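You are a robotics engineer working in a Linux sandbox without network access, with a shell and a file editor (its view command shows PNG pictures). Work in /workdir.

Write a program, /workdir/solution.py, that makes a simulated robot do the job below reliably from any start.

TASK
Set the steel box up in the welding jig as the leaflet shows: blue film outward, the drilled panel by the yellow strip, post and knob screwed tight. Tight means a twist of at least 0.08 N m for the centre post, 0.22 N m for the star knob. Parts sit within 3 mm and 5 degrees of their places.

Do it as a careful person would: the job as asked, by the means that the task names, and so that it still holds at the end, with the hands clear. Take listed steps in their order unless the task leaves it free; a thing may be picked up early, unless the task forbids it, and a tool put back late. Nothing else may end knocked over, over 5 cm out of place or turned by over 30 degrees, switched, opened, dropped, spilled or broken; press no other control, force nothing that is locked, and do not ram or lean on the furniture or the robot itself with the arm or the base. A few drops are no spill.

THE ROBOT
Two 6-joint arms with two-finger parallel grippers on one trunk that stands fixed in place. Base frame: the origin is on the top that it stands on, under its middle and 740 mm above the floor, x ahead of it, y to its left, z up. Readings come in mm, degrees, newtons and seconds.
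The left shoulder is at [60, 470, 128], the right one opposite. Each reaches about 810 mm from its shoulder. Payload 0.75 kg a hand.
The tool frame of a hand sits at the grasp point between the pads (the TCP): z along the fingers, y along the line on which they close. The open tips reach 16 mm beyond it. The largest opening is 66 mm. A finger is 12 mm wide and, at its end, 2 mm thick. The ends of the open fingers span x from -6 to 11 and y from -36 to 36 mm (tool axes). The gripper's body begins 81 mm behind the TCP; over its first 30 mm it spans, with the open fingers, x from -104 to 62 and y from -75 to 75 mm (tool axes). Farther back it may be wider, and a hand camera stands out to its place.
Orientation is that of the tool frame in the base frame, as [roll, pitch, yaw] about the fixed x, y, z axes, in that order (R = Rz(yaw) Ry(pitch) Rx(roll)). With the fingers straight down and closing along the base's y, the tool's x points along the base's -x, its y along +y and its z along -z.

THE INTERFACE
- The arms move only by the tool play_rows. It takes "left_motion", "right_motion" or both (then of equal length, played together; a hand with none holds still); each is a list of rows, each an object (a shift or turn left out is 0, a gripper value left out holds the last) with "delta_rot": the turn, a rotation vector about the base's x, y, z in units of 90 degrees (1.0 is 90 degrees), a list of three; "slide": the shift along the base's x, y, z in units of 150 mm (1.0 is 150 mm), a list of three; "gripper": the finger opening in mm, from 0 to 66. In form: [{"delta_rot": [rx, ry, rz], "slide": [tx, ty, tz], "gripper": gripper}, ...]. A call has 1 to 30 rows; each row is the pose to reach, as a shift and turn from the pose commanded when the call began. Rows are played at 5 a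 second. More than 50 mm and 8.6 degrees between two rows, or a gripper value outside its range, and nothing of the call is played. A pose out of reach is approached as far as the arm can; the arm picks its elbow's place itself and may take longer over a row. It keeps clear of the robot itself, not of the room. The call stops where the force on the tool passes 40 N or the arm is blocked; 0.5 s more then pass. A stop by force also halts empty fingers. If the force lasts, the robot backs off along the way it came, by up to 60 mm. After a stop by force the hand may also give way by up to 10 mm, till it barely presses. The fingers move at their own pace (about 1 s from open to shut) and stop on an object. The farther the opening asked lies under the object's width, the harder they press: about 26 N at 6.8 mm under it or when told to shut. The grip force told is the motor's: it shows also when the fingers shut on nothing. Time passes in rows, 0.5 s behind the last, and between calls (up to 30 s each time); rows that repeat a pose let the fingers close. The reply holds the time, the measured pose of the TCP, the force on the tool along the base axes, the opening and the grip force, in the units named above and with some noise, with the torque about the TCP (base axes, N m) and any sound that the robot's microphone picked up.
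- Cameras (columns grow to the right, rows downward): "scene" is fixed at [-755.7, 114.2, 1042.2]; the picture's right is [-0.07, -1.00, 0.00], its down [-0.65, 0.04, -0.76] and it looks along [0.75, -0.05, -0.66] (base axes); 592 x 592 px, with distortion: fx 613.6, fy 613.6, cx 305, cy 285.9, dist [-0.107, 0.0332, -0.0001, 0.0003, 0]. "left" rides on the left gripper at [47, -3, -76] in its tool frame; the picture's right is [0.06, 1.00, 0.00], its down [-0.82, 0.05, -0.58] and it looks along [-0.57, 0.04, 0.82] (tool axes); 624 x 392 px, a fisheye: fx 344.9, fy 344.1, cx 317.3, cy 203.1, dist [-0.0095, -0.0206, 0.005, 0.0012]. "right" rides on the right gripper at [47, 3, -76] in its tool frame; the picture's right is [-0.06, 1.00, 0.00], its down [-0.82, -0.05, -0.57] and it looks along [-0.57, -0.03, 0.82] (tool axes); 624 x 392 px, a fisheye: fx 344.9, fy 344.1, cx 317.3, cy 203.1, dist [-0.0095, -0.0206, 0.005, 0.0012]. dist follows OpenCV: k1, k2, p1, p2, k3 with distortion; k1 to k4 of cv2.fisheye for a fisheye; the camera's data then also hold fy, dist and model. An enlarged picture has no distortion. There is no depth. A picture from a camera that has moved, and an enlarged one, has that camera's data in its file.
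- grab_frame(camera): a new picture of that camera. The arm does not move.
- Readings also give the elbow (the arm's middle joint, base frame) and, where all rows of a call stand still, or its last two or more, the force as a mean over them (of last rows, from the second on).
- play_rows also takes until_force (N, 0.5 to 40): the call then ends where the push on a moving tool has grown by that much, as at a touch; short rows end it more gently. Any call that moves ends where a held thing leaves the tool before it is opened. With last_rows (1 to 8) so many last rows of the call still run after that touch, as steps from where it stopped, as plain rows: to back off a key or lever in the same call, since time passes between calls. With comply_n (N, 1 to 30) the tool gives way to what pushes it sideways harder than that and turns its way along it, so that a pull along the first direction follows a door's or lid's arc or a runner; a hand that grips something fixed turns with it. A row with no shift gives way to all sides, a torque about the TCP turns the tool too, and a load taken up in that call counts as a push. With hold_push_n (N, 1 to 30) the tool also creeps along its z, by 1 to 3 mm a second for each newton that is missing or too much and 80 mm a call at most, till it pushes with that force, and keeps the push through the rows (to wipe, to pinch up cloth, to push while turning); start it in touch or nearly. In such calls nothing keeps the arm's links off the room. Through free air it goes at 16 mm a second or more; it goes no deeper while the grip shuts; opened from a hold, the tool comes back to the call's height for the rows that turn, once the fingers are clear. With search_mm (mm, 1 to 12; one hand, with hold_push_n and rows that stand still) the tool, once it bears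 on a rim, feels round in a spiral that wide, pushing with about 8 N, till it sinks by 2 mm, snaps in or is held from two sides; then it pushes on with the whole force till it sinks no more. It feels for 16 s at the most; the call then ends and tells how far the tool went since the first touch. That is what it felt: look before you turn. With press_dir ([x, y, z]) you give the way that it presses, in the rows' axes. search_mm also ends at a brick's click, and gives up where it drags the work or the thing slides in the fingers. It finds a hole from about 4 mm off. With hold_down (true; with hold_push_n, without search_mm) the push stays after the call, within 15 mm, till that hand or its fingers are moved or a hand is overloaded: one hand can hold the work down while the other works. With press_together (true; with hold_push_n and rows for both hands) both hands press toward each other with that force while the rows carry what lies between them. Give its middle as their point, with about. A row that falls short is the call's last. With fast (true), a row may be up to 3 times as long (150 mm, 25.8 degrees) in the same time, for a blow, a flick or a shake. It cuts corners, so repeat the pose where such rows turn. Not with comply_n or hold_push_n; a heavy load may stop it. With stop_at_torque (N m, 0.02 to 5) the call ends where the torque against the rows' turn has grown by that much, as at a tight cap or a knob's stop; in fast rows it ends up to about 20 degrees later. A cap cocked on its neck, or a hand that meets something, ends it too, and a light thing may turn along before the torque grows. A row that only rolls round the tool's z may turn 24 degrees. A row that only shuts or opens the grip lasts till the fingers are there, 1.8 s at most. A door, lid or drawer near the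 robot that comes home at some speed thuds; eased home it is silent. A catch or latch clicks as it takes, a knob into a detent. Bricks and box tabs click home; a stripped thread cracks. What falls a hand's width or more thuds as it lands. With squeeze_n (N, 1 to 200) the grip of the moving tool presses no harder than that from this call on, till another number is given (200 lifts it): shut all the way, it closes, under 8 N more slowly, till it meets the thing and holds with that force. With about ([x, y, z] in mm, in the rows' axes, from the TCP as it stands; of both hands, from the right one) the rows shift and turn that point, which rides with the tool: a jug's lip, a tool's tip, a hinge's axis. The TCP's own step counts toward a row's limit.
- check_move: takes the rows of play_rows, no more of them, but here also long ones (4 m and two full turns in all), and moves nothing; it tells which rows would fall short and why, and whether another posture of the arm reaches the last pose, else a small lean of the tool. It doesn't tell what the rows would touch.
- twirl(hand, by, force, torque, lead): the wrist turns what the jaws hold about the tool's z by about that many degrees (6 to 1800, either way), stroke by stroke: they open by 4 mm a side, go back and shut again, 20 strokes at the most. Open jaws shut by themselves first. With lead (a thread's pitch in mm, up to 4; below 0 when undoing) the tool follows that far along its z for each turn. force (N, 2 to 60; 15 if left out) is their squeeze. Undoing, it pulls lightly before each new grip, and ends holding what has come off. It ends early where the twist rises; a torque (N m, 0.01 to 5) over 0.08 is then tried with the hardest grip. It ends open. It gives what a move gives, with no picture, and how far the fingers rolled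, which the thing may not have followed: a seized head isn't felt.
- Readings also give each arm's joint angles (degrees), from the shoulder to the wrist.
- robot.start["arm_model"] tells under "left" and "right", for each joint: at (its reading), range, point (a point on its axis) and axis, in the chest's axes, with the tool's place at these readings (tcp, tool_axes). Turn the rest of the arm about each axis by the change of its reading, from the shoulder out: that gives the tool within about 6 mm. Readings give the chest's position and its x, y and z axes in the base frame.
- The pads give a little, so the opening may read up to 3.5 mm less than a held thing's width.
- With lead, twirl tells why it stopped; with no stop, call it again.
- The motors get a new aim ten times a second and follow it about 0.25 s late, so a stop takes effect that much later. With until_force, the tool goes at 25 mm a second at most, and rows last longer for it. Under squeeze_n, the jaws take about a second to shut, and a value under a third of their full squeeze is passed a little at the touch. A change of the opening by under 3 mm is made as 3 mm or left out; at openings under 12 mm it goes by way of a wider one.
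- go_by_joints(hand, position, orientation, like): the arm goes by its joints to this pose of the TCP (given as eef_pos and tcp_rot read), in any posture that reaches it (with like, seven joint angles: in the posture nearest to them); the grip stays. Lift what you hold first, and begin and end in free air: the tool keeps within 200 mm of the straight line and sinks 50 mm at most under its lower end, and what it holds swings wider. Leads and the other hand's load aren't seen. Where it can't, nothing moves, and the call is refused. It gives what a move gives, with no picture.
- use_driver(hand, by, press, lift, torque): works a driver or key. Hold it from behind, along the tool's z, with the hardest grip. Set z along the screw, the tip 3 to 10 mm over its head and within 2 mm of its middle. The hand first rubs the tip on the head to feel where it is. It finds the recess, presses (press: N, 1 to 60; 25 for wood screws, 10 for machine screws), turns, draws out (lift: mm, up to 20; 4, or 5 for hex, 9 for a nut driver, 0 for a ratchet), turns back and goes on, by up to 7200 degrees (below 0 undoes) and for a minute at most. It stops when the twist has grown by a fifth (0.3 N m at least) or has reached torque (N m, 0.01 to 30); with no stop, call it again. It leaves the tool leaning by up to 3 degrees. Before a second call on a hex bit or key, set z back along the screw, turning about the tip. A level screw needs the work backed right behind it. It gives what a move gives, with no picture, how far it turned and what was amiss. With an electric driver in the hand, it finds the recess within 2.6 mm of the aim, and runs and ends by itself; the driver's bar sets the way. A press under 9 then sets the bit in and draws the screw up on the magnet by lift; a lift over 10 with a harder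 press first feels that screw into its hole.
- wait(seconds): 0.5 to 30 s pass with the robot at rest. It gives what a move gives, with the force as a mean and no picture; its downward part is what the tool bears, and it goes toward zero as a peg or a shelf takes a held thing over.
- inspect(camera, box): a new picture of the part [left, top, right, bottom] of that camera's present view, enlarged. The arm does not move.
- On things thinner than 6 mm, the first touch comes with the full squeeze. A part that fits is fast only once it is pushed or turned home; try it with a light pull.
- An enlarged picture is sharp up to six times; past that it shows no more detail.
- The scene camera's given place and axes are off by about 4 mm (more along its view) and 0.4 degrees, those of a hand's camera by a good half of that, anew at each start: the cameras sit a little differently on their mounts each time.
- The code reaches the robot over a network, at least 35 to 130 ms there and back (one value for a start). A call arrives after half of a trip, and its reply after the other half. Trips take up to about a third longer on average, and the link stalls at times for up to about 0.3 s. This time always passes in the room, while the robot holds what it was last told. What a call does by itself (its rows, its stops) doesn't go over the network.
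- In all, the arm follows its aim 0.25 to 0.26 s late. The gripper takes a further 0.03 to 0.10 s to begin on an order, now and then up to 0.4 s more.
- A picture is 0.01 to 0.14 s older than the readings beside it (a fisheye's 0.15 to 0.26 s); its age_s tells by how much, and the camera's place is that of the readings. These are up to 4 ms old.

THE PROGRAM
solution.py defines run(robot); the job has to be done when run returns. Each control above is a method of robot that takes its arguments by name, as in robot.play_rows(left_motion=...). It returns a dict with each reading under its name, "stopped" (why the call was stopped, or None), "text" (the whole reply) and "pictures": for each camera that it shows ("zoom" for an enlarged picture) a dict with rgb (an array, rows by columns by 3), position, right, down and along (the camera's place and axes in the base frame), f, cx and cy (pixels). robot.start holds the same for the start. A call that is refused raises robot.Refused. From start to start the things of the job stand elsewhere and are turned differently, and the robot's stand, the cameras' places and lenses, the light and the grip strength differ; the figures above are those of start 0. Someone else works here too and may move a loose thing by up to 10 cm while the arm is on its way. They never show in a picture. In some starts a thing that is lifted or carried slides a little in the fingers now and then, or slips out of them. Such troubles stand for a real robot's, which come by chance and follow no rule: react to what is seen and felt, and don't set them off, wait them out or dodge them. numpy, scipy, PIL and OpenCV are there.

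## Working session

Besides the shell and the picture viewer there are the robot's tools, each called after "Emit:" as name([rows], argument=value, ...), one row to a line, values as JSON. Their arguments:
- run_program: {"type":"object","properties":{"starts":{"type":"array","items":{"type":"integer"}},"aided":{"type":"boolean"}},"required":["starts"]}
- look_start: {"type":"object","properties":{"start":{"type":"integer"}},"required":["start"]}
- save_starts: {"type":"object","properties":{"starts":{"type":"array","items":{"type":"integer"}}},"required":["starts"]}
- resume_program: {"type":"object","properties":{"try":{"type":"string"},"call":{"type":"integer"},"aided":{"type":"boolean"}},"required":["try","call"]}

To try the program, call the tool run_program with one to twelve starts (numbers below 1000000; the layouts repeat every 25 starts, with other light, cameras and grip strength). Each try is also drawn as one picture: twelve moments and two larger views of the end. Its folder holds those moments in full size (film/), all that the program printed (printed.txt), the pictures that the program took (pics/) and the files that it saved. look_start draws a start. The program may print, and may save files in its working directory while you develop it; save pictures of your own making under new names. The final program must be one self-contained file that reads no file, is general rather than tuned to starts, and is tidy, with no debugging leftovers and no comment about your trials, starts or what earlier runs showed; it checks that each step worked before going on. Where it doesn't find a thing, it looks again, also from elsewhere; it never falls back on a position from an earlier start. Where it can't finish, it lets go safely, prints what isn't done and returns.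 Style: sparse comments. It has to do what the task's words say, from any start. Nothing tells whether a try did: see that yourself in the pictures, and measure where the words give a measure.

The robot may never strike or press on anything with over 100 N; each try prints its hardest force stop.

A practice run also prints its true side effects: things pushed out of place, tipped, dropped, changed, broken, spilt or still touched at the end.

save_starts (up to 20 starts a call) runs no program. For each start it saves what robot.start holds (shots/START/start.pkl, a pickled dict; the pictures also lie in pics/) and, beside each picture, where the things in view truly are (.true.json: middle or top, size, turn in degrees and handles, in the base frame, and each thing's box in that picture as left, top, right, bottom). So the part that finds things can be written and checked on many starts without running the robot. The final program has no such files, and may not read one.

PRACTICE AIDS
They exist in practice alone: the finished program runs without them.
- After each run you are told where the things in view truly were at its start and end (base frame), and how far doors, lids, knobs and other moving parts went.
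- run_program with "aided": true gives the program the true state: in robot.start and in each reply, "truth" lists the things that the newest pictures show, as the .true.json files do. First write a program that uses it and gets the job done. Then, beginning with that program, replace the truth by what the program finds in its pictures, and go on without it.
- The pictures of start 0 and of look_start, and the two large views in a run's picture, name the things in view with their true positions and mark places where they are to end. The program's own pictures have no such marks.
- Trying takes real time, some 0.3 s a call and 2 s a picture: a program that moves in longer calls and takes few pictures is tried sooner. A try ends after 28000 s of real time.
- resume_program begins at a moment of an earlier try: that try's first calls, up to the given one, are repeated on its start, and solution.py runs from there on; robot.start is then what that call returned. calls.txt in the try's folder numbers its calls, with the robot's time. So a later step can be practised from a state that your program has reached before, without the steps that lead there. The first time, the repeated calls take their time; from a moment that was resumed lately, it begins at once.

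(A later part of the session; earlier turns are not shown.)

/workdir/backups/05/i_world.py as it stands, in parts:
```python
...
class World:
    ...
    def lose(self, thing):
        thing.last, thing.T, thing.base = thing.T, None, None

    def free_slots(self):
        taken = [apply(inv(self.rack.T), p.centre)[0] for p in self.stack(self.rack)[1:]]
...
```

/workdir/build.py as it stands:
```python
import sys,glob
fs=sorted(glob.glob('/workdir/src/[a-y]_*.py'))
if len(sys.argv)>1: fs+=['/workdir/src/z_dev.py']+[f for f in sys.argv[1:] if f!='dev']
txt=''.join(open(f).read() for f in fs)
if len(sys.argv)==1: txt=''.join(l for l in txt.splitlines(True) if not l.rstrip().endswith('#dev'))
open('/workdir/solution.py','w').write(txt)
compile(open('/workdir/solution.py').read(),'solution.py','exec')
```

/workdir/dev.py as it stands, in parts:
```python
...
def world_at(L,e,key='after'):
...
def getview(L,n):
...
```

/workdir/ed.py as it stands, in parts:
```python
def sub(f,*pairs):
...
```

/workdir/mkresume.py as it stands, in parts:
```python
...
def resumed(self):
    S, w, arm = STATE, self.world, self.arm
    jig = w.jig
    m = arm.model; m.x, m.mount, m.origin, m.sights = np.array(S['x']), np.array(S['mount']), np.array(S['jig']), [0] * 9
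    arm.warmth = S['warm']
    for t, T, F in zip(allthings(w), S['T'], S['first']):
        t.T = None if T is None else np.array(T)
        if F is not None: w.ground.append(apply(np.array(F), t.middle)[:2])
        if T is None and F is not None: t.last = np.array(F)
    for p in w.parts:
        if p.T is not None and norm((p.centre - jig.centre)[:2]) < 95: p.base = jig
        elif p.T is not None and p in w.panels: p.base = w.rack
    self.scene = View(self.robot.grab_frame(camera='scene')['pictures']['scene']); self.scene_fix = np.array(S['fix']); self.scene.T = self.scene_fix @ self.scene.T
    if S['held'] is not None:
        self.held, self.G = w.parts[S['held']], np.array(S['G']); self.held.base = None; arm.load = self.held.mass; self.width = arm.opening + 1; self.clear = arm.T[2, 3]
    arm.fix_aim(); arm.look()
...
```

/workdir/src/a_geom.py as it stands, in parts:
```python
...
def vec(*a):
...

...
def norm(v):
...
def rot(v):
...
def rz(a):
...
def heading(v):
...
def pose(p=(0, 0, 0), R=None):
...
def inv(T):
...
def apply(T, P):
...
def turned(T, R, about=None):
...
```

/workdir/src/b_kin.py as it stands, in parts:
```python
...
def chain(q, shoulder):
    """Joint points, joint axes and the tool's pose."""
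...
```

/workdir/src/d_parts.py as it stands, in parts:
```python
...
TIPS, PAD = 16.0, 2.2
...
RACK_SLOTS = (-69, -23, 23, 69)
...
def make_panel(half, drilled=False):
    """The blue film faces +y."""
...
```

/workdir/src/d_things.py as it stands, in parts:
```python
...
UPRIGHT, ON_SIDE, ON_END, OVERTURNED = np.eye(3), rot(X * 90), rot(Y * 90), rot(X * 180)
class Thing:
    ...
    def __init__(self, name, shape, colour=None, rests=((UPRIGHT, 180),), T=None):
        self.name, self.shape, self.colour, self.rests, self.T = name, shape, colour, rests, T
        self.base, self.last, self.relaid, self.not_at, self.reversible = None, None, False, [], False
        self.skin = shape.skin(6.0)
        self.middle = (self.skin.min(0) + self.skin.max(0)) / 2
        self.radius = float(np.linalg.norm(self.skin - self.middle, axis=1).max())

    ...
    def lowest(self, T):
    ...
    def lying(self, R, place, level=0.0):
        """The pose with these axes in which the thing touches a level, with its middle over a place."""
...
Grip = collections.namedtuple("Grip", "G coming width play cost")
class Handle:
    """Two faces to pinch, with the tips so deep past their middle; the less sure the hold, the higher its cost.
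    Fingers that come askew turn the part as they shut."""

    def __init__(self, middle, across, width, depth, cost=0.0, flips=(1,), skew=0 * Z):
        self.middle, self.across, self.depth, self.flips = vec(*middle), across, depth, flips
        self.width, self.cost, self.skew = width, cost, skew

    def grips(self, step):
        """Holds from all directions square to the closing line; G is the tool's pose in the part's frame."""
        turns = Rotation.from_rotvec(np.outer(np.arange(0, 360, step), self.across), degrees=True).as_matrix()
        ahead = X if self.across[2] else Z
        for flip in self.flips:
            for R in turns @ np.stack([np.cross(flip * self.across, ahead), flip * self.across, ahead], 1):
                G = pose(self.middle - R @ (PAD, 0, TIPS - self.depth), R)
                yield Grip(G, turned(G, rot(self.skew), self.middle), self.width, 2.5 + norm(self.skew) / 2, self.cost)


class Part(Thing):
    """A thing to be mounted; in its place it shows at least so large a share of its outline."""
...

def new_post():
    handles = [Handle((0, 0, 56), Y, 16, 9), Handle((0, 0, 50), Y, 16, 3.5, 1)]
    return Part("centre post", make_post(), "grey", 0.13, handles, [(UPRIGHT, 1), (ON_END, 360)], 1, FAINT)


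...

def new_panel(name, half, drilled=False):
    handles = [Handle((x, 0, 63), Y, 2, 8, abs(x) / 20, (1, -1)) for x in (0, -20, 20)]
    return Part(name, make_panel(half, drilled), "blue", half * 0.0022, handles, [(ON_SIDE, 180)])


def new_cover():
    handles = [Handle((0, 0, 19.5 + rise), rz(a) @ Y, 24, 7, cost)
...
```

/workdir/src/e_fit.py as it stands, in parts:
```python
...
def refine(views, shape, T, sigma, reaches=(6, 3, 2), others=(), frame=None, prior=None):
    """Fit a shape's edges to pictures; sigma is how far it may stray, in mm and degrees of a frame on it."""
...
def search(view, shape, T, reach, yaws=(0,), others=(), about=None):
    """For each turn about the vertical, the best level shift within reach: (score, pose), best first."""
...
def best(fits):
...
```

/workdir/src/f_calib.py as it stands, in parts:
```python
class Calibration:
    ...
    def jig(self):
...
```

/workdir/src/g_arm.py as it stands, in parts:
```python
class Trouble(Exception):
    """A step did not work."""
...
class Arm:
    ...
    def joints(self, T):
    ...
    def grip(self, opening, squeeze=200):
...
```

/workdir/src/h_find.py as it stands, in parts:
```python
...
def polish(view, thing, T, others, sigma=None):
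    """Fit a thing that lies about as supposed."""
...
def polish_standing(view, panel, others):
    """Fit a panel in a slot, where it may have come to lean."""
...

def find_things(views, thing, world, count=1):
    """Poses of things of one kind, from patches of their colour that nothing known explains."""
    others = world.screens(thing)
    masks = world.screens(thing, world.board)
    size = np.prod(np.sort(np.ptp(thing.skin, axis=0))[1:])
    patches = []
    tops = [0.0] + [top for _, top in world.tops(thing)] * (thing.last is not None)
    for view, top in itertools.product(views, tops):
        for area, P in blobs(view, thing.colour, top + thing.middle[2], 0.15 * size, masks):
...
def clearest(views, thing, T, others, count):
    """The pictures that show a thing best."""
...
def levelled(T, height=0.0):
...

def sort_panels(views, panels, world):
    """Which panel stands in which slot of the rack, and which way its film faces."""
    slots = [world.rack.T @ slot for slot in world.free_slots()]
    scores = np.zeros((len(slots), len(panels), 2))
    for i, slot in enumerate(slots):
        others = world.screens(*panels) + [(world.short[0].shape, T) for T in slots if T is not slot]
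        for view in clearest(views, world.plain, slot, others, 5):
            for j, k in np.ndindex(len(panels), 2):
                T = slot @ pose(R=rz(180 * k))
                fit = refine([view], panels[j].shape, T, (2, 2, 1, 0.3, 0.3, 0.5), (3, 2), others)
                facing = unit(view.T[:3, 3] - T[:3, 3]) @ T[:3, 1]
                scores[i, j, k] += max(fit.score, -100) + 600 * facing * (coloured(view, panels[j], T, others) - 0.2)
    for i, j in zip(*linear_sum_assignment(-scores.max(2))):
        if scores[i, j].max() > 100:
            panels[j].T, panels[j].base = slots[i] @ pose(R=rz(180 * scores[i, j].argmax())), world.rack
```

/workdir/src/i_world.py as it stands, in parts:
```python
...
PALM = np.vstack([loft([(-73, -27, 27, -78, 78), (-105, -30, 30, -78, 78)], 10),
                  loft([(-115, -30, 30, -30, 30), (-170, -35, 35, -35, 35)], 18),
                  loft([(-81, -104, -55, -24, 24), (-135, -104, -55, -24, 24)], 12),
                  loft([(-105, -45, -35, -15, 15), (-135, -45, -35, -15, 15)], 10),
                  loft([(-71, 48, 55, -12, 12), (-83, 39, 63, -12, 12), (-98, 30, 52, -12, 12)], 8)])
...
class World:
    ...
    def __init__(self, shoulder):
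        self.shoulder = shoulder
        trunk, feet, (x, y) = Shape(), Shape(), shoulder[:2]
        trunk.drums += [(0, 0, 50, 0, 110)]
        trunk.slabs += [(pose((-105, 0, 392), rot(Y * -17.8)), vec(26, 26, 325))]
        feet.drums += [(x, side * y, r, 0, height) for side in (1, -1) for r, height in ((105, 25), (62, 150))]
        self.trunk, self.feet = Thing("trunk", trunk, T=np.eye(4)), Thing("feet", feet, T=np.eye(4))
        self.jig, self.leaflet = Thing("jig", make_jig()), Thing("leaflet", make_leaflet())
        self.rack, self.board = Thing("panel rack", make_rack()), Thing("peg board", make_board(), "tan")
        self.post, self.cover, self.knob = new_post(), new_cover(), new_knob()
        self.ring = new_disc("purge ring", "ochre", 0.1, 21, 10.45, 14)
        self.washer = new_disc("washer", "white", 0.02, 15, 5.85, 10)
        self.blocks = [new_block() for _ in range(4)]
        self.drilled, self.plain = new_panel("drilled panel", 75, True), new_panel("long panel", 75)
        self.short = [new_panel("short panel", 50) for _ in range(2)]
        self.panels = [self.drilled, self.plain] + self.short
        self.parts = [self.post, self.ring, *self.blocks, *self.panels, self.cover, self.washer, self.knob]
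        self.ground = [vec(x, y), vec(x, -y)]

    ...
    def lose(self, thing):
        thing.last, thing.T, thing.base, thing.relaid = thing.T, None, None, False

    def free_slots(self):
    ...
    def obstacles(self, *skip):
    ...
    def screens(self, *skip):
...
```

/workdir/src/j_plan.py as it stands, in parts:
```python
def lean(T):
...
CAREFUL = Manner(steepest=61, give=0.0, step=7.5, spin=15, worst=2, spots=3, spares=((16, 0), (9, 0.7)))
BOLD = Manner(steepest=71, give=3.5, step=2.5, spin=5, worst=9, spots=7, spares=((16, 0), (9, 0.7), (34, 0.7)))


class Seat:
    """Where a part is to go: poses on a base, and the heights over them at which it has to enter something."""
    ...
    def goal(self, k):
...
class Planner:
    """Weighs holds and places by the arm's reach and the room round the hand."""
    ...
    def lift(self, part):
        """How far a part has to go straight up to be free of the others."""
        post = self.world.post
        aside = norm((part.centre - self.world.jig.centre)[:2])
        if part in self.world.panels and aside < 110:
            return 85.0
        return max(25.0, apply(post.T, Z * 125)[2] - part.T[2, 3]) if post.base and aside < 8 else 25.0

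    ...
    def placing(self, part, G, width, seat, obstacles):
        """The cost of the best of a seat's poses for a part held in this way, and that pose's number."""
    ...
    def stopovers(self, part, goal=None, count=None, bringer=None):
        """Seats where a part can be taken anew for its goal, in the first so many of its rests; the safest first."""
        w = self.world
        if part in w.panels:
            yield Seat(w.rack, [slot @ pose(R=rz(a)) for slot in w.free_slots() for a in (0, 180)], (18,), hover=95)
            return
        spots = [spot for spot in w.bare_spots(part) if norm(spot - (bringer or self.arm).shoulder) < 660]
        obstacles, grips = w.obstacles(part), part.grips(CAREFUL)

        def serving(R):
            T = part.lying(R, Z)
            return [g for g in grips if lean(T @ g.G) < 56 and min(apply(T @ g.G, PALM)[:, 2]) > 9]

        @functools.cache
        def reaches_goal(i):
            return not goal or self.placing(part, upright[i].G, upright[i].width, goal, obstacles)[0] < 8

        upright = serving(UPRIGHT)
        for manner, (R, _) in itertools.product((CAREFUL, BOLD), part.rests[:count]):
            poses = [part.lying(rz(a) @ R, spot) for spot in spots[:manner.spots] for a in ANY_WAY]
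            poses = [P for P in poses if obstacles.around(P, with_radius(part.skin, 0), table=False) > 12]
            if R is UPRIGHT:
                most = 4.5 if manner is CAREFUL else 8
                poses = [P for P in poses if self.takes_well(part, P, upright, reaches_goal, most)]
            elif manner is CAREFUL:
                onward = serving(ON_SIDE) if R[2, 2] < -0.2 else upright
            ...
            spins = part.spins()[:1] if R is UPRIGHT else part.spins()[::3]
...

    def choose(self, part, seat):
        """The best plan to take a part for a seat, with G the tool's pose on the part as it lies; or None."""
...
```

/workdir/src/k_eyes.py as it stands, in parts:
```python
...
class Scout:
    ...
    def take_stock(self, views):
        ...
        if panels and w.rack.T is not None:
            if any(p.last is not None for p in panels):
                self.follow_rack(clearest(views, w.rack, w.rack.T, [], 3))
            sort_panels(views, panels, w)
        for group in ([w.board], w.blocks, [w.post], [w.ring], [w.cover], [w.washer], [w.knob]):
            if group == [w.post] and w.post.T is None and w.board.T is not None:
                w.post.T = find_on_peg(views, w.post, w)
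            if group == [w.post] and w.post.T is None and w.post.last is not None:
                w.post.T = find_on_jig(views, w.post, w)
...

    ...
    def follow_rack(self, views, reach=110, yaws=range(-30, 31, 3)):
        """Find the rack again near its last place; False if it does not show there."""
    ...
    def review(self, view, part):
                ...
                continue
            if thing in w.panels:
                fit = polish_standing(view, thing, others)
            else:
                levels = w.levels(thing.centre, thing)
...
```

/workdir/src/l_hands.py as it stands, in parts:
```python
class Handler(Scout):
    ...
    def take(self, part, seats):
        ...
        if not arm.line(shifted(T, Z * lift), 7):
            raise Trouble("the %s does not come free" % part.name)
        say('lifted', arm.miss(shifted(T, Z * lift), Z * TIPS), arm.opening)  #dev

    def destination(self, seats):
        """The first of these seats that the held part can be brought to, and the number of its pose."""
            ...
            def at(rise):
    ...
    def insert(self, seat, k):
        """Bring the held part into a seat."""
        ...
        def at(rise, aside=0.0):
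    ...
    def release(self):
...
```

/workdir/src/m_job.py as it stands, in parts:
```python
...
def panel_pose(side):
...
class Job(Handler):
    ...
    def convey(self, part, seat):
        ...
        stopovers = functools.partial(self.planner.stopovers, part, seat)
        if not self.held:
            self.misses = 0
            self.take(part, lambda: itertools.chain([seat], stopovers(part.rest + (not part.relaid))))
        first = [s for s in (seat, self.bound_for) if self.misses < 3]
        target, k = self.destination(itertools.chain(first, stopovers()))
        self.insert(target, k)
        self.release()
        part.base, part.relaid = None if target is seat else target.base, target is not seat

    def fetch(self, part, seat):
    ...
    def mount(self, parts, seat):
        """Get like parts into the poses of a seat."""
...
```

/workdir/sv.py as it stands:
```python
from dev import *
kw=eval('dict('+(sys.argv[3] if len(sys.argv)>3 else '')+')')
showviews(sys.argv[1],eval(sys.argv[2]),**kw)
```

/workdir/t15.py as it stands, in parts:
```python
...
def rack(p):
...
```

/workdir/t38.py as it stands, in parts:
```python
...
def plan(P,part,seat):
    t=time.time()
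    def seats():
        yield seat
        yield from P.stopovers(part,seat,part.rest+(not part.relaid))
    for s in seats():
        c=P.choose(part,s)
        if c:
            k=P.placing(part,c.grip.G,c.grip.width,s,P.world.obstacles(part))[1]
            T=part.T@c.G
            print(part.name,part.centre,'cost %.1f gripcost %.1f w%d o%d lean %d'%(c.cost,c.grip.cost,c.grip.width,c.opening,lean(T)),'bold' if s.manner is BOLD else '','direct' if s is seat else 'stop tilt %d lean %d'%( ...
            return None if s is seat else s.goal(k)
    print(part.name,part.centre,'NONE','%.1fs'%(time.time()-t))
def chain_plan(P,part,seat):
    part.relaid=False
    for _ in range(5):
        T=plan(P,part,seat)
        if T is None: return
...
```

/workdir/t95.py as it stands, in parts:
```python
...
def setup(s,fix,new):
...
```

View /tmp/a.png

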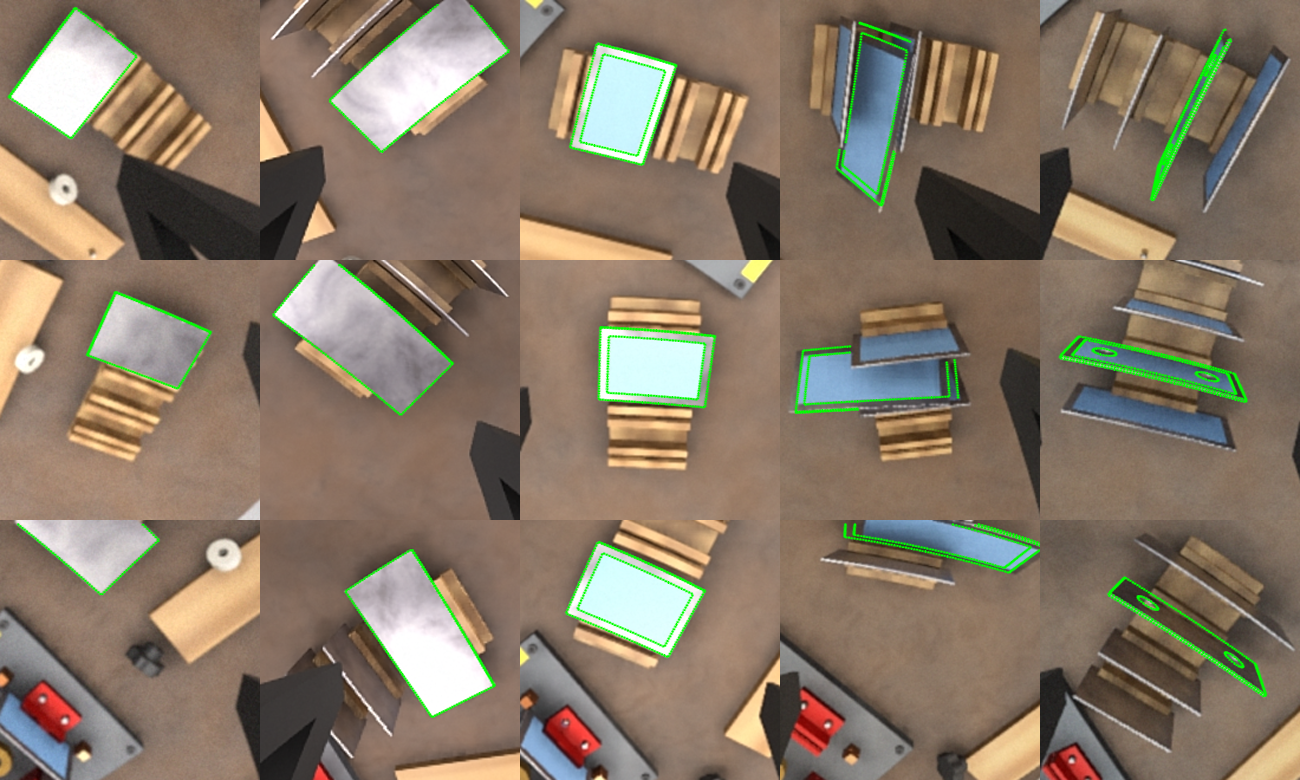

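```bash
cd /workdir; cat ed.py; python3 - <<'E'
from ed import *
sub('d_things','''        self.base, self.last, self.relaid, self.not_at, self.reversible = None, None, False, [], False
''','''        self.base, self.last, self.not_at = None, None, []
        self.reversible = self.relaid = self.fallen = False
''')
sub('d_things','''    Fingers that come askew turn the part as they shut."""

    def __init__(self, middle, across, width, depth, cost=0.0, flips=(1,), skew=0 * Z):
        self.middle, self.across, self.depth, self.flips = vec(*middle), across, depth, flips
        self.width, self.cost, self.skew = width, cost, skew
''','''    Fingers that come askew, or at a slant to the faces, turn the part as they shut."""

    def __init__(self, middle, across, width, depth, cost=0.0, flips=(1,), skew=0 * Z, slant=0):
        self.middle, self.across, self.depth, self.flips = vec(*middle), across, depth, flips
        self.width, self.cost, self.skew, self.slant = width, cost, skew, slant
''')
sub('d_things','''                G = pose(self.middle - R @ (PAD, 0, TIPS - self.depth), R)
                yield Grip(G, turned(G, rot(self.skew), self.middle), self.width, 2.5 + norm(self.skew) / 2, self.cost)
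''','''                G, skew = pose(self.middle - R @ (PAD, 0, TIPS - self.depth), R), self.skew + R @ X * self.slant
                yield Grip(G, turned(G, rot(skew), self.middle), self.width, 2.5 + norm(skew) / 2, self.cost)
''')
sub('d_things','''def new_post():''','''class Panel(Part):
    def __init__(self, name, half, drilled=False):
        handles = [Handle((x, 0, 63), Y, 2, 8, abs(x) / 20, (1, -1)) for x in (0, -20, 20)]
        edge = [(0, 6), (20, 6), (half - 6, 6), (half - 10, 10)]
        handles += [Handle((side * x, 0, 70 - inset), Y, 2, inset / 2 + 1, 3 + x / 60 - inset / 8 + abs(slant) / 18,
                           (1, -1), slant=slant)
                    for x, inset in edge for side in (-1, 1)[not x:] for slant in (0, -18, 18, -35, 35)]
        super().__init__(name, make_panel(half, drilled), "blue", half * 0.0022, handles, [(ON_SIDE, 180)])

    def spins(self, step=15):
        return np.array([np.eye(4), pose(2 * self.middle, rot(Y * 180))])


def new_post():''')
sub('d_things','''def new_panel(name, half, drilled=False):
    handles = [Handle((x, 0, 63), Y, 2, 8, abs(x) / 20, (1, -1)) for x in (0, -20, 20)]
    return Part(name, make_panel(half, drilled), "blue", half * 0.0022, handles, [(ON_SIDE, 180)])


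''','')
sub('i_world','''new_panel("drilled panel", 75, True), new_panel("long panel", 75)
        self.short = [new_panel("short panel", 50) for _ in range(2)]''','''Panel("drilled panel", 75, True), Panel("long panel", 75)
        self.short = [Panel("short panel", 50) for _ in range(2)]''')
sub('i_world','''        thing.last, thing.T, thing.base, thing.relaid = thing.T, None, None, False
''','''        thing.last, thing.T, thing.base = thing.T, None, None
        thing.relaid = thing.fallen = False
''')
sub('j_plan','''(9, 0.7), (34, 0.7)))
''','''(9, 0.7), (34, 0.7)))
SCOOPING = BOLD._replace(step=5, spares=((26, 0), (16, 0.5), (9, 1.2)))
''')
sub('j_plan','''        if part in self.world.panels and aside < 110:
            return 85.0
''','''        if part.fallen or part in self.world.panels and aside < 110:
            return max(85.0, 90 - part.lowest(part.T))
''')
sub('j_plan','''            yield Seat(w.rack, [slot @ pose(R=rz(a)) for slot in w.free_slots() for a in (0, 180)], (18,), hover=95)
''','''            poses = [slot @ pose(R=rz(a)) for slot in w.free_slots() for a in (0, 180)]
            yield Seat(w.rack, poses, (18,), hover=95, steepest=66, manner=SCOOPING if part.fallen else CAREFUL)
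''')
s=open('src/h_find.py').read()
s=s.replace('''def sort_panels(''','''def find_fallen(views, panel, world):
    """A panel that has come down anyhow, near its last place or on the rack; None if it stands in a slot."""
    others, fits = world.screens(panel, world.rack), []

    def fitted(T):
        return refine(near, panel.shape, T, (10, 10, 10, 8, 8, 8), (8, 6, 4, 3, 2), others, T @ pose(panel.middle))

    for place in (world.rack.T @ pose(R=rz(90)), levelled(panel.last)):
        near, tries = clearest(views, panel, place, [], 3), []
        for view, tilt, flip in itertools.product(near[:2], range(-90, 90, 15), (0, 180)):
            T = panel.lying(place[:3, :3] @ rz(flip) @ rot(X * tilt), place[:3, 3], 28 if abs(tilt) > 50 else 18)
            tries += search(view, panel.shape, T, 80, range(-44, 45, 4), others, apply(T, panel.middle))[:2]
        fit = best(fitted(T) for _, T in tries)
        for _ in range(2 * (fit.share > 0.5)):
            fit = best(fitted(fit.T @ pose((x, 0, z))) for x in (0, -7, 7) for z in (0, -5, 5))
        fits.append(fit)
        if fit.share > 0.85 and fit.count > 300:
            break
    fit = best(fits)
    say('fallen', panel.name, fit.share, fit.count, apply(fit.T, panel.middle), fit.T[:3, 1])  #dev
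    x, y, z = apply(inv(world.rack.T) @ fit.T, panel.middle)
    stands = abs(fit.T[2, 1]) < 0.15 and min(norm(vec(x - slot, y, z - 45)) for slot in RACK_SLOTS) < 7
    return fit.T if fit.share > 0.72 and fit.count > 200 and not stands else None


def sort_panels(''')
open('src/h_find.py','w').write(s)
sub('k_eyes','''            if any(p.last is not None for p in panels):
                self.follow_rack(clearest(views, w.rack, w.rack.T, [], 3))
            sort_panels(views, panels, w)
''','''            if any(p.last is not None for p in panels):
                self.follow_rack(clearest(views, w.rack, w.rack.T, [], 3))
            for panel in panels:
                panel.T = None if panel.last is None else find_fallen(views, panel, w)
                panel.fallen = panel.T is not None
            sort_panels(views, [p for p in panels if not p.fallen], w)
''')
sub('k_eyes','''            if thing in w.panels:
                fit = polish_standing(view, thing, others)
''','''            if thing.fallen:
                fit = polish(view, thing, thing.T, others, (4, 4, 1, 1, 1, 2))
            elif thing in w.panels:
                fit = polish_standing(view, thing, others)
''')
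sub('l_hands','''            raise Trouble("the %s does not come free" % part.name)
''','''            raise Trouble("the %s does not come free" % part.name)
        self.width = max(grip.width, arm.opening)
''')
sub('m_job','''        if not self.held:
            self.misses = 0
            self.take(part, lambda: itertools.chain([seat], stopovers(part.rest + (not part.relaid))))
        first = [s for s in (seat, self.bound_for) if self.misses < 3]
        target, k = self.destination(itertools.chain(first, stopovers()))
        self.insert(target, k)
        self.release()
        part.base, part.relaid = None if target is seat else target.base, target is not seat
''','''
        def seats():
            return itertools.chain([] if part.fallen else [seat], stopovers(part.rest + (not part.relaid)))

        if not self.held:
            self.misses = 0
            self.take(part, seats)
        first = [] if part.fallen or self.misses >= 3 else [seat, self.bound_for]
        target, k = self.destination(itertools.chain(first, stopovers()))
        self.insert(target, k)
        self.release()
        part.base, part.relaid = None if target is seat else target.base, target is not seat
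        if part.fallen:
            self.world.lose(part)
''')
E
cat > t99.py <<'E'
from dev import *
import time, t38
def say(*a,**k): print(*a)
import dev; dev.say=say
for r,ns in (('054_start148',(78,79,80)),('054_start157',(60,61,62)),('041_start79',(85,86,87)),('043_start53',(60,61,62)),('049_start104',(51,52,53))):
    L,a,w,es=t38.setup(r); vs=[getview(L,n) for n in ns]; t38.at(w,vs[-1].e)
    w0=world_at(L,getview(L,ns[0]-1).e,'before')
    p,p0=[(p,q) for p,q in zip(w.panels,w0.panels) if p.T is None][0]
    for q in w.panels:
        if q.T is not None: q.base=w.rack if norm(q.centre-w.rack.centre)<120 else w.jig
    stop=[e for e in L['log'] if e['kind']=='move' and e['stopped'] and 'left the tool' in e['stopped']][-1]
    G=vs[0].e['G']; p.last=stop['T']@inv(G)
    print(r,p.name,'last',apply(p.last,p.middle),heading(p.last[:3,0]),'was',p0.centre,heading(p0.T[:3,0]))
    t=time.time(); p.T=find_fallen(vs,p,w); print('%.1fs'%(time.time()-t))
    if p.T is None: continue
    p.fallen=True; P=Planner(a,w); t=time.time()
    s=next(P.stopovers(p)); c=P.choose(p,s); print('%.1fs'%(time.time()-t))
    if c:
        k=P.placing(p,c.grip.G,c.grip.width,s,w.obstacles(p))[1]; T=p.T@c.G
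        print('cost %.1f gripcost %.1f o%d lean %d final lean %d'%(c.cost,c.grip.cost,c.opening,lean(T),lean(s.goal(k)@c.grip.G)),'tips',apply(c.grip.G,vec(PAD,0,TIPS)),'q',a.model.joints(T,0),a.model.joints(s.goal(k)@c.grip.G,0),'palm %.1f'%apply(T,PALM)[:,2].min())
E
python3 t99.py
```

```text
def sub(f,*pairs):
    f='/workdir/'+f if '.py' in f and ('/' in f or f.startswith(('exp','dev','build','t'))) else __import__('glob').glob('/workdir/src/'+f+'*')[0]
    s=open(f).read()
    for a,b in zip(pairs[::2],pairs[1::2]):
        assert a in s,(f,a)
        s=s.replace(a,b)
    open(f,'w').write(s)
def cut(f,a,b,new):
    f=__import__('glob').glob('/workdir/src/'+f+'*')[0]; s=open(f).read(); i=s.index(a); j=s.index(b,i) if b else len(s)
    open(f,'w').write(s[:i]+new+s[j:])
054_start148 short panel last [423.42 402.08 117.85] 136.490738701534 was [426.05 525.16  45.3 ] 138.03488188930805
fallen short panel 0.9324675324675324 359 [407.28 485.17  27.98] [ 0.01 -0.   -1.  ]
8.2s
0.3s
cost 8.7 gripcost 4.4 o28 lean 55 final lean 0 tips [40.  0. 54.] q [-29.78  17.18 138.62  87.47  54.21 121.43] [   9.08    9.07  110.99    4.15   60.46 -127.  ] palm 10.4
054_start157 long panel last [452.91 538.38 173.07] 143.4886770527879 was [451.16 538.34  44.33] 143.92097278422312
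fallen long panel 1.0 618 [432.3  511.47  27.93] [ 0.   -0.01 -1.  ]
10.8s
0.6s
cost 8.3 gripcost 4.8 o28 lean 55 final lean 0 tips [-65.   0.  54.] q [  28.87   53.52   69.31  -17.74  107.15 -106.4 ] [-1.38 28.   85.17  3.42 65.44 39.03] palm 10.3
041_start79 short panel last [419.5  445.78 221.62] 165.12520054037137 was [425.76 475.56  44.22] 166.000227330953
fallen short panel 0.897196261682243 768 [421.52 469.21  28.92] [ 0.01 -0.    1.  ]
9.1s
1.7s
cost 9.5 gripcost 4.4 o28 lean 54 final lean 35 tips [36.56  0.   55.09] q [ 35.61  31.15 111.77 -58.03  71.61  53.13] [ 21.62   1.64 127.78 -46.87  28.9   72.88] palm 13.2
043_start53 long panel last [446.01 371.14 140.87] -167.51922279683373 was [457.95 565.69  44.82] 166.82485759352295
fallen long panel 0.9561068702290076 501 [472.62 450.6   40.47] [-0.15 -0.86  0.49]
8.2s
0.2s
cost 2.1 gripcost 0.0 o28 lean 29 final lean 4 tips [-0.7   0.   55.03] q [  11.84   36.41   79.03  -25.99   79.24 -150.46] [   8.64   20.12   96.76   -1.75   57.76 -158.42] palm 96.2
049_start104 drilled panel last [439.13 522.08 179.05] 167.01186480173322 was [436.28 520.76  45.  ] 166.03650316449483
fallen drilled panel 0.839173405211141 934 [443.81 519.24  44.4 ] [-0.24 -0.97  0.  ]
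21.6s
0.1s
cost 1.1 gripcost 0.0 o28 lean 0 final lean 0 tips [ 0.  0. 55.] q [   7.63   22.27   93.59   -2.32   64.69 -157.18] [   7.94   20.96   95.34   -2.09   64.06 -156.85] palm 151.3
```

```bash
cd /workdir; sed -i "s/self.scene_fix = np.array(S\['fix'\]); self.scene.T = self.scene_fix @ self.scene.T/w.trunk.T = np.array(S['fix']); self.scene.T = w.trunk.T @ self.scene.T/" mkresume.py
cat > code_panel.txt <<'E'
p = [p for p in w.panels if p.T is None][0]
poses = [panel_pose(s) for s in ((1,3) if p in w.short else (2,) if p is w.drilled else (0,))]
poses = [P for P in poses if all(norm(apply(jig.T@P, p.middle) - q.centre) > 20 for q in w.panels if q.T is not None)]
self.mount([p], Seat(jig, poses, (23,), **(dict(hover=92, bulge=3.5) if p in w.short else {})))
E
python3 mkresume.py 054_start157 60 "$(cat code_panel.txt)"
```

```text
call [['361', '561.1', 's', 'play_rows'], ['362', '561.2', 's', 'grab_frame'], ['363', '561.4', 's', 'check_move']]
```

Emit:
resume_program(try="054_start157", call=362, aided=true)

```text
start 157: the program ran to its end; ended at 704 s after 88 calls; force stops 0; side effects: none; picture: runs/055_start157/film.png
truly, at the start (base frame, mm): slotted block middle [124.0, 119.0, 14.0], turned -98.0 degrees; drilled side panel middle [429.0, 510.0, 45.0], turned -35.0 degrees; slotted block middle [201.0, 82.0, 14.0], turned 44.0 degrees; short side panel middle [402.0, 472.0, 45.0], turned -35.0 degrees; slotted block middle [257.0, 29.0, 14.0], turned 71.0 degrees; long side panel middle [455.0, 548.0, 45.0], turned -35.0 degrees; slotted block middle [0.0, 188.0, 14.0], turned 63.0 degrees; short side panel middle [376.0, 434.0, 45.0], turned -35.0 degrees; purge ring middle [462.0, 380.0, 7.0], turned 41.0 degrees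; top cover middle [215.0, -154.0, 15.0], turned 80.0 degrees; thrust washer middle [686.0, 494.0, 5.0], turned 6.0 degrees; centre post middle [629.0, 428.0, 70.0], turned -145.0 degrees; star knob middle [663.0, 279.0, 12.0], turned -124.0 degrees; panel rack middle [415.0, 491.0, 14.0], turned -125.0 degrees; peg board middle [567.0, 386.0, 12.0], turned -145.0 degrees; leaflet middle [495.0, 36.0, 133.0], turned -131.0 degrees
truly, at the end (base frame, mm): slotted block middle [377.0, 313.0, 30.0], turned 135.0 degrees; drilled side panel middle [279.0, 287.0, 56.0], turned -135.0 degrees; slotted block middle [253.0, 189.0, 30.0], turned -45.0 degrees; short side panel middle [402.0, 472.0, 45.0], turned -35.0 degrees; slotted block middle [271.0, 295.0, 30.0], turned -135.0 degrees; long side panel middle [351.0, 215.0, 56.0], turned -135.0 degrees; slotted block middle [359.0, 207.0, 30.0], turned 45.0 degrees; short side panel middle [376.0, 434.0, 45.0], turned -35.0 degrees; purge ring middle [315.0, 250.0, 23.0], turned 145.0 degrees; top cover middle [215.0, -154.0, 15.0], turned 80.0 degrees; thrust washer middle [686.0, 494.0, 5.0], turned 6.0 degrees; centre post middle [315.0, 251.0, 74.0], turned 79.0 degrees; star knob middle [663.0, 279.0, 12.0], turned -124.0 degrees; leaflet middle [495.0, 36.0, 133.0], turned -131.0 degrees; peg board middle [567.0, 386.0, 12.0], turned -145.0 degrees; panel rack middle [415.0, 491.0, 14.0], turned -125.0 degrees
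698 v19 DONE
real 91 s, sim 704 s, cpu 34 s, peak 199 MB
```

```bash
cd /workdir; cat runs/055_start157/say.txt | cut -c1-170; python3 sv.py 055_start157 "[4,5,6,7,8,9]" "size=430,cols=3"
```

```text
562 v0 go 1
564 v1 go 1
568 v2 go 1
573 v3 rack 0.68 590 [-0.7 -0.9 -0.1 0.2 0.0 -0.2]
573 v3 fallen long panel 1.00 570 [432.3 511.3 28.8] [0.0 0.0 -1.0]
573 v3 plan long panel(432,511,28.8 t90 y143) cost 8.2 width 2 opening 28 lean 54  [28.0 53.3 68.7 -18.1 107.2 72.4]
573 v3 go 1
590 v4 review long panel(432,511,28.8 t90 y143) 0.82 182 [0.7 0.7 0.1 0.5 -1.0 -0.0]
590 v4 review peg board(561,374,4.5 t0 y34) 0.99 170 [-1.4 -2.2 0.2 -0.3 0.1 0.7]
594 v4 creep 1.16 2.38 [-0.3 -0.7 -0.7 1.4 -0.9 -0.8]
595 v4 creep -0.65 3.30 [0.6 0.1 0.4 0.5 -0.8 0.2]
595 v4 at grip [0.6 0.1 0.4 0.5 -0.8 0.2]
596 v4 gripped 7.20 [1.0 0.6 -7.5 0.9 -0.7 0.4]
600 v4 lifted [-0.3 2.9 0.3 -0.2 0.2 0.6] 1.50
600 v4 go 2
   HELD long side panel [431.0 510.0 140.0] y144 t177
   TRUTH leaflet [495.0 36.0 133.0] y-131 t0
608 v5 anchor 0.78 418 [0.3 1.1 -0.2 0.0 0.0 0.3]
608 v5 in hand long panel 0.81 128 [-0.0 -0.3 0.0 -0.7 -0.0 0.1]
   HELD long side panel [430.0 509.0 67.0] y145 t177
616 v6 anchor 0.77 277 [-0.1 0.2 -0.3 0.1 -0.0 0.1]
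616 v6 in hand long panel 0.89 143 [-0.0 0.1 0.0 0.2 -0.0 0.1]
622 v6 at gate 18 0 0 [-0.1 0.3 0.9 0.0 -0.1 -0.1]
623 v6 creep -0.10 2.04 [0.4 0.4 0.0 -0.0 -0.9 -0.1]
624 v6 creep -0.19 1.40 [0.5 0.3 -0.1 0.0 -1.5 -0.1]
626 v6 creep 2.81 1.55 [0.8 -0.6 -2.8 -0.1 -0.5 -0.0]
627 v6 creep 1.95 3.62 [0.7 -0.4 -1.5 -0.2 -0.5 -0.2]
   HELD long side panel [429.0 509.0 46.0] y146 t178
627 v7 anchor 0.74 214 [0.0 0.2 -0.1 0.0 0.0 -0.0]
627 v7 in hand long panel 0.86 136 [-0.0 -0.1 0.0 -0.2 -0.1 -0.2]
627 v7 landed 0.50 [0.8 0.4 0.6 0.3 -0.6 0.4]
631 v7 go 1
   TRUTH long side panel [431.0 509.0 45.0] y146 t180
636 v8 go 1
640 v9 go 1
646 v10 rack 0.85 762 [-0.3 -1.2 0.4 -0.2 -0.1 -0.3]
646 v10 fallen long panel 0.89 856 [426.0 498.8 45.1] [-0.6 -0.8 -0.0]
646 v10 plan long panel(424,500,44.0 t0 y144) cost 1.1 width 2 opening 18 lean 0  [4.1 19.2 97.8 3.5 61.6 44.7]
646 v10 go 1
662 v11 rack 0.81 562 [0.9 0.2 -0.1 -0.2 0.2 0.1]
662 v11 review long panel(424,501,43.8 t0 y144) 0.94 123 [-1.7 -0.3 0.0 -0.3 -0.0 0.8]
662 v11 review peg board(561,371,4.7 t0 y34) 0.99 103 [1.8 1.6 -0.8 0.0 0.1 -0.6]
666 v11 creep -0.83 1.20 [-0.5 -0.1 0.5 -0.3 -1.4 0.2]
668 v11 creep -0.72 0.89 [0.1 -0.2 0.1 -0.4 -0.3 -0.1]
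668 v11 at grip [0.1 -0.2 0.1 -0.4 -0.3 -0.1]
669 v11 gripped 1.50 [0.4 0.0 0.1 -0.3 -0.4 -0.1]
671 v11 lifted [-0.4 0.2 0.4 0.1 -0.1 -0.1] 1.50
671 v11 go 3
   HELD long side panel [351.0 214.0 103.0] y-135 t179
676 v12 anchor 0.89 781 [0.3 -0.3 -1.0 -0.0 0.1 0.0]
   HELD long side panel [350.0 215.0 103.0] y-135 t179
676 v13 afar 0.90 2030 [2.9 2.2 -2.6 0.2 -0.2 -0.1]
676 v13 in hand long panel 0.89 254 [-0.1 -0.5 -0.6 0.6 0.2 -0.2]
   HELD long side panel [351.0 215.0 82.0] y-135 t179
680 v14 anchor 0.87 693 [0.8 -0.5 -0.9 -0.1 0.1 0.1]
   HELD long side panel [351.0 215.0 82.0] y-135 t179
680 v15 afar 0.91 1924 [2.7 2.5 -2.8 0.2 -0.2 -0.2]
680 v15 in hand long panel 0.93 263 [-0.1 0.1 -0.3 -0.2 0.0 -0.1]
690 v15 at gate 23 0 0 [0.5 1.2 -0.3 0.1 -0.3 0.2]
691 v15 creep 1.08 2.36 [-1.0 1.0 -1.4 -0.5 -0.6 -0.0]
692 v15 creep -0.17 1.24 [0.3 -0.4 0.7 -0.2 -0.2 -0.1]
693 v15 creep 0.61 3.53 [-0.6 0.2 -1.3 -0.5 -0.5 -0.1]
   HELD long side panel [351.0 214.0 56.0] y-135 t179
693 v16 anchor 0.85 550 [0.4 -0.4 -0.8 -0.1 0.1 -0.0]
   HELD long side panel [351.0 214.0 56.0] y-135 t179
693 v17 afar 0.94 1896 [3.2 2.6 -3.0 0.2 -0.2 -0.1]
693 v17 in hand long panel 0.88 195 [-0.1 -0.2 -0.0 -0.3 -0.0 0.1]
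693 v17 landed 0.30 [-0.2 0.2 0.2 -1.1 0.0 0.1]
   TRUTH long side panel [351.0 215.0 56.0] y-135 t180
698 v18 anchor 0.87 839 [0.3 -0.1 -0.3 -0.1 0.1 0.1]
698 v19 afar 0.93 1894 [3.3 2.2 -3.6 0.2 -0.2 -0.2]
698 v19 check long panel 2 0.88 345 [-0.1 0.2 0.0 0.1 0.1 0.1] loose 0.88 358 [-0.1 0.3 0.0 0.2 0.2 0.1]
698 v19 MOUNTED long panel
698 v19 DONE
```

View /tmp/a.png

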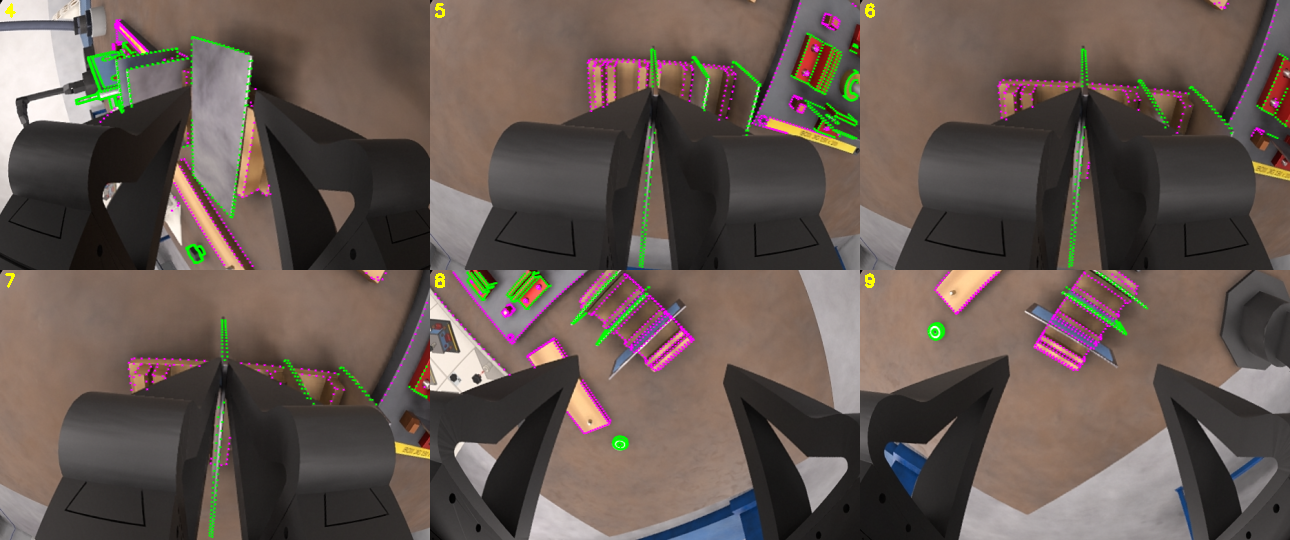

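```bash
cd /workdir; python3 mkresume.py 054_start148 78 "$(cat code_panel.txt)"
```

```text
call [['423', '612.7', 's', 'play_rows'], ['424', '612.8', 's', 'grab_frame'], ['425', '612.9', 's', 'check_move']]
```

Emit:
resume_program(try="054_start148", call=424, aided=true)

```text
start 148: the program ran to its end; ended at 800 s after 128 calls; force stops 0; side effects: none; picture: runs/056_start148/film.png
truly, at the start (base frame, mm): slotted block middle [112.0, 258.0, 14.0], turned -35.0 degrees; drilled side panel middle [454.0, 570.0, 45.0], turned -41.0 degrees; slotted block middle [225.0, 380.0, 14.0], turned -104.0 degrees; short side panel middle [424.0, 536.0, 45.0], turned -41.0 degrees; slotted block middle [227.0, 69.0, 14.0], turned 99.0 degrees; long side panel middle [484.0, 605.0, 45.0], turned -41.0 degrees; slotted block middle [411.0, 126.0, 14.0], turned 42.0 degrees; short side panel middle [394.0, 501.0, 45.0], turned -41.0 degrees; purge ring middle [745.0, 332.0, 7.0], turned -158.0 degrees; top cover middle [83.0, -123.0, 15.0], turned -124.0 degrees; thrust washer middle [529.0, 485.0, 14.0], turned 160.0 degrees; centre post middle [613.0, 518.0, 70.0], turned -135.0 degrees; star knob middle [471.0, 378.0, 18.0], turned -31.0 degrees; panel rack middle [439.0, 553.0, 14.0], turned -131.0 degrees
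truly, at the end (base frame, mm): slotted block middle [253.0, 189.0, 30.0], turned -45.0 degrees; drilled side panel middle [279.0, 288.0, 56.0], turned -135.0 degrees; slotted block middle [270.0, 295.0, 30.0], turned -135.0 degrees; short side panel middle [262.0, 197.0, 56.0], turned -45.0 degrees; slotted block middle [377.0, 313.0, 30.0], turned 135.0 degrees; long side panel middle [351.0, 215.0, 56.0], turned 45.0 degrees; slotted block middle [359.0, 207.0, 30.0], turned 45.0 degrees; short side panel middle [368.0, 305.0, 56.0], turned 136.0 degrees; purge ring middle [315.0, 251.0, 23.0], turned 96.0 degrees; top cover middle [83.0, -123.0, 15.0], turned -124.0 degrees; thrust washer middle [529.0, 485.0, 14.0], turned 158.0 degrees; centre post middle [315.0, 251.0, 74.0], turned 90.0 degrees; star knob middle [471.0, 378.0, 18.0], turned -31.0 degrees; leaflet middle [573.0, 36.0, 133.0], turned -137.0 degrees
669 v6 TROUBLE the short panel does not show in the fingers
679 v9 TROUBLE the short panel does not show in the fingers
795 v27 DONE
real 129 s, sim 800 s, cpu 34 s, peak 198 MB
```

```bash
cd /workdir; cat runs/056_start148/say.txt | cut -c1-170 | head -70; python3 sv.py 056_start148 "[4,5,6,7,8,9,10,11,12]" "size=430,cols=3"
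```

```text
614 v0 go 1
616 v1 go 1
619 v2 go 1
625 v3 rack 0.70 557 [-1.3 -0.5 -0.5 -0.2 0.1 0.1]
625 v3 fallen short panel 0.96 474 [407.1 485.0 28.3] [0.0 -0.0 -1.0]
625 v3 found washer(529,471,16.4 t0 y-0)
625 v3 plan short panel(407,485,28.3 t90 y139) cost 8.6 width 2 opening 28 lean 54  [-29.4 16.5 138.5 86.7 53.5 122.7]
625 v3 go 1
640 v4 review short panel(407,485,28.3 t90 y139) 0.75 65 [2.4 -2.1 -2.7 -1.7 0.3 -1.0]
644 v4 creep 0.45 1.83 [0.6 -0.0 -0.4 -0.1 -0.1 0.4]
645 v4 creep 0.80 2.20 [0.9 0.4 -0.2 0.2 -0.3 0.8]
646 v4 at grip [-0.4 0.5 0.0 0.4 0.2 0.7]
648 v4 gripped 9.10 [-2.1 -1.6 -3.9 -0.8 0.8 0.8]
651 v4 lifted [0.4 -1.0 -0.9 0.1 0.4 -0.3] 1.20
651 v4 go 1
   HELD short side panel [393.0 500.0 137.0] y-41 t3
662 v5 anchor 0.80 220 [0.2 0.6 -0.1 -0.0 -0.0 0.0]
662 v5 in hand short panel 0.58 15 [0.0 -0.3 0.0 0.0 -0.0 1.1]
   HELD short side panel [394.0 501.0 63.0] y-40 t3
669 v6 anchor 0.75 217 [0.0 -0.1 0.3 -0.0 -0.0 0.1]
669 v6 in hand short panel 0.46 12 [0.0 0.3 -0.0 0.0 -0.0 -1.1]
669 v6 TROUBLE the short panel does not show in the fingers
670 v6 recover 1.20 True
   HELD short side panel [394.0 501.0 138.0] y-40 t3
673 v7 in hand short panel 0.52 14 [0.0 -0.1 0.0 0.0 -0.0 0.4]
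673 v7 go 1
   HELD short side panel [394.0 502.0 138.0] y-40 t3
674 v8 anchor 0.83 223 [0.1 0.2 -0.4 -0.0 -0.0 -0.0]
674 v8 in hand short panel 0.50 13 [0.0 -0.2 0.0 0.0 -0.0 0.4]
   HELD short side panel [394.0 501.0 63.0] y-40 t3
679 v9 anchor 0.76 220 [0.1 0.3 0.1 -0.0 -0.0 0.1]
679 v9 in hand short panel 0.38 10 [0.0 -0.1 0.0 0.0 -0.0 0.4]
679 v9 TROUBLE the short panel does not show in the fingers
681 v9 recover 1.20 True
   HELD short side panel [393.0 501.0 138.0] y-39 t3
684 v10 in hand short panel 0.50 13 [0.0 0.0 0.0 0.0 -0.0 0.1]
684 v10 go 1
   HELD short side panel [393.0 502.0 137.0] y-39 t3
685 v11 anchor 0.83 222 [-0.1 -0.2 -0.3 -0.0 -0.0 -0.0]
685 v11 in hand short panel 0.54 14 [0.0 -0.0 0.0 0.0 -0.0 0.1]
   HELD short side panel [393.0 501.0 63.0] y-39 t3
689 v12 anchor 0.72 218 [0.1 0.2 0.3 -0.0 -0.0 -0.0]
689 v12 in hand short panel 0.42 11 [-0.0 -0.0 0.0 0.0 -0.0 -0.0]
697 v12 at gate 18 0 0 [-0.4 -0.6 0.1 -0.1 -0.0 -0.0]
698 v12 creep 0.61 2.56 [-0.5 -0.2 -1.2 0.0 -0.9 -0.3]
700 v12 creep 0.15 3.73 [0.1 -0.5 0.3 -0.1 -0.1 -0.3]
701 v12 creep 2.27 8.01 [1.5 -2.2 -2.5 -0.1 -0.7 -0.4]
702 v12 creep 3.41 5.36 [1.2 -1.8 -2.2 -0.1 -0.7 -0.3]
704 v12 creep 2.77 6.14 [0.9 -1.5 -2.3 0.1 -0.7 -0.3]
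705 v12 creep 2.70 5.67 [0.6 -1.2 -2.3 0.1 -0.6 -0.3]
706 v12 creep 2.50 4.86 [0.3 -1.0 -2.3 0.2 -0.6 -0.3]
707 v12 creep 2.30 4.43 [0.2 -0.8 -2.2 0.2 -0.6 -0.3]
708 v12 creep 1.90 3.91 [0.0 -1.0 -1.8 0.2 -0.6 -0.4]
   HELD short side panel [394.0 501.0 45.0] y-39 t1
708 v13 anchor 0.68 192 [0.4 -0.4 0.2 -0.0 -0.0 0.6]
708 v13 in hand short panel 0.48 12 [0.0 0.3 -0.0 0.0 -0.0 -0.6]
708 v13 landed 0.80 [1.8 -0.5 0.7 0.6 -0.3 0.4]
713 v13 go 1
   TRUTH short side panel [394.0 500.0 45.0] y-39 t0
718 v14 go 1
721 v15 go 1
727 v16 rack 0.85 684 [0.4 -1.0 -0.6 -0.1 -0.3 0.2]
727 v16 fallen short panel 0.68 349 [463.5 553.6 26.2] [0.0 -0.0 -1.0]
727 v16 plan short panel(396,490,43.5 t1 y139) cost 1.1 width 2 opening 18 lean 0  [2.7 14.1 104.9 4.1 60.9 45.7]
727 v16 go 1
743 v17 rack 0.75 539 [1.0 0.5 0.3 -0.0 0.4 0.1]
743 v17 review short panel(397,491,44.4 t0 y139) 0.97 71 [0.0 0.0 -0.0 -0.1 0.0 0.6]
743 v17 review peg board(562,452,5.7 t0 y44) 0.97 85 [0.6 0.2 0.0 -0.0 -0.1 0.0]
747 v17 creep 1.20 2.06 [-1.4 -0.5 -1.4 -0.1 -1.1 0.1]
748 v17 creep -0.71 1.42 [0.7 -0.2 1.2 -0.1 -0.0 -0.1]
```

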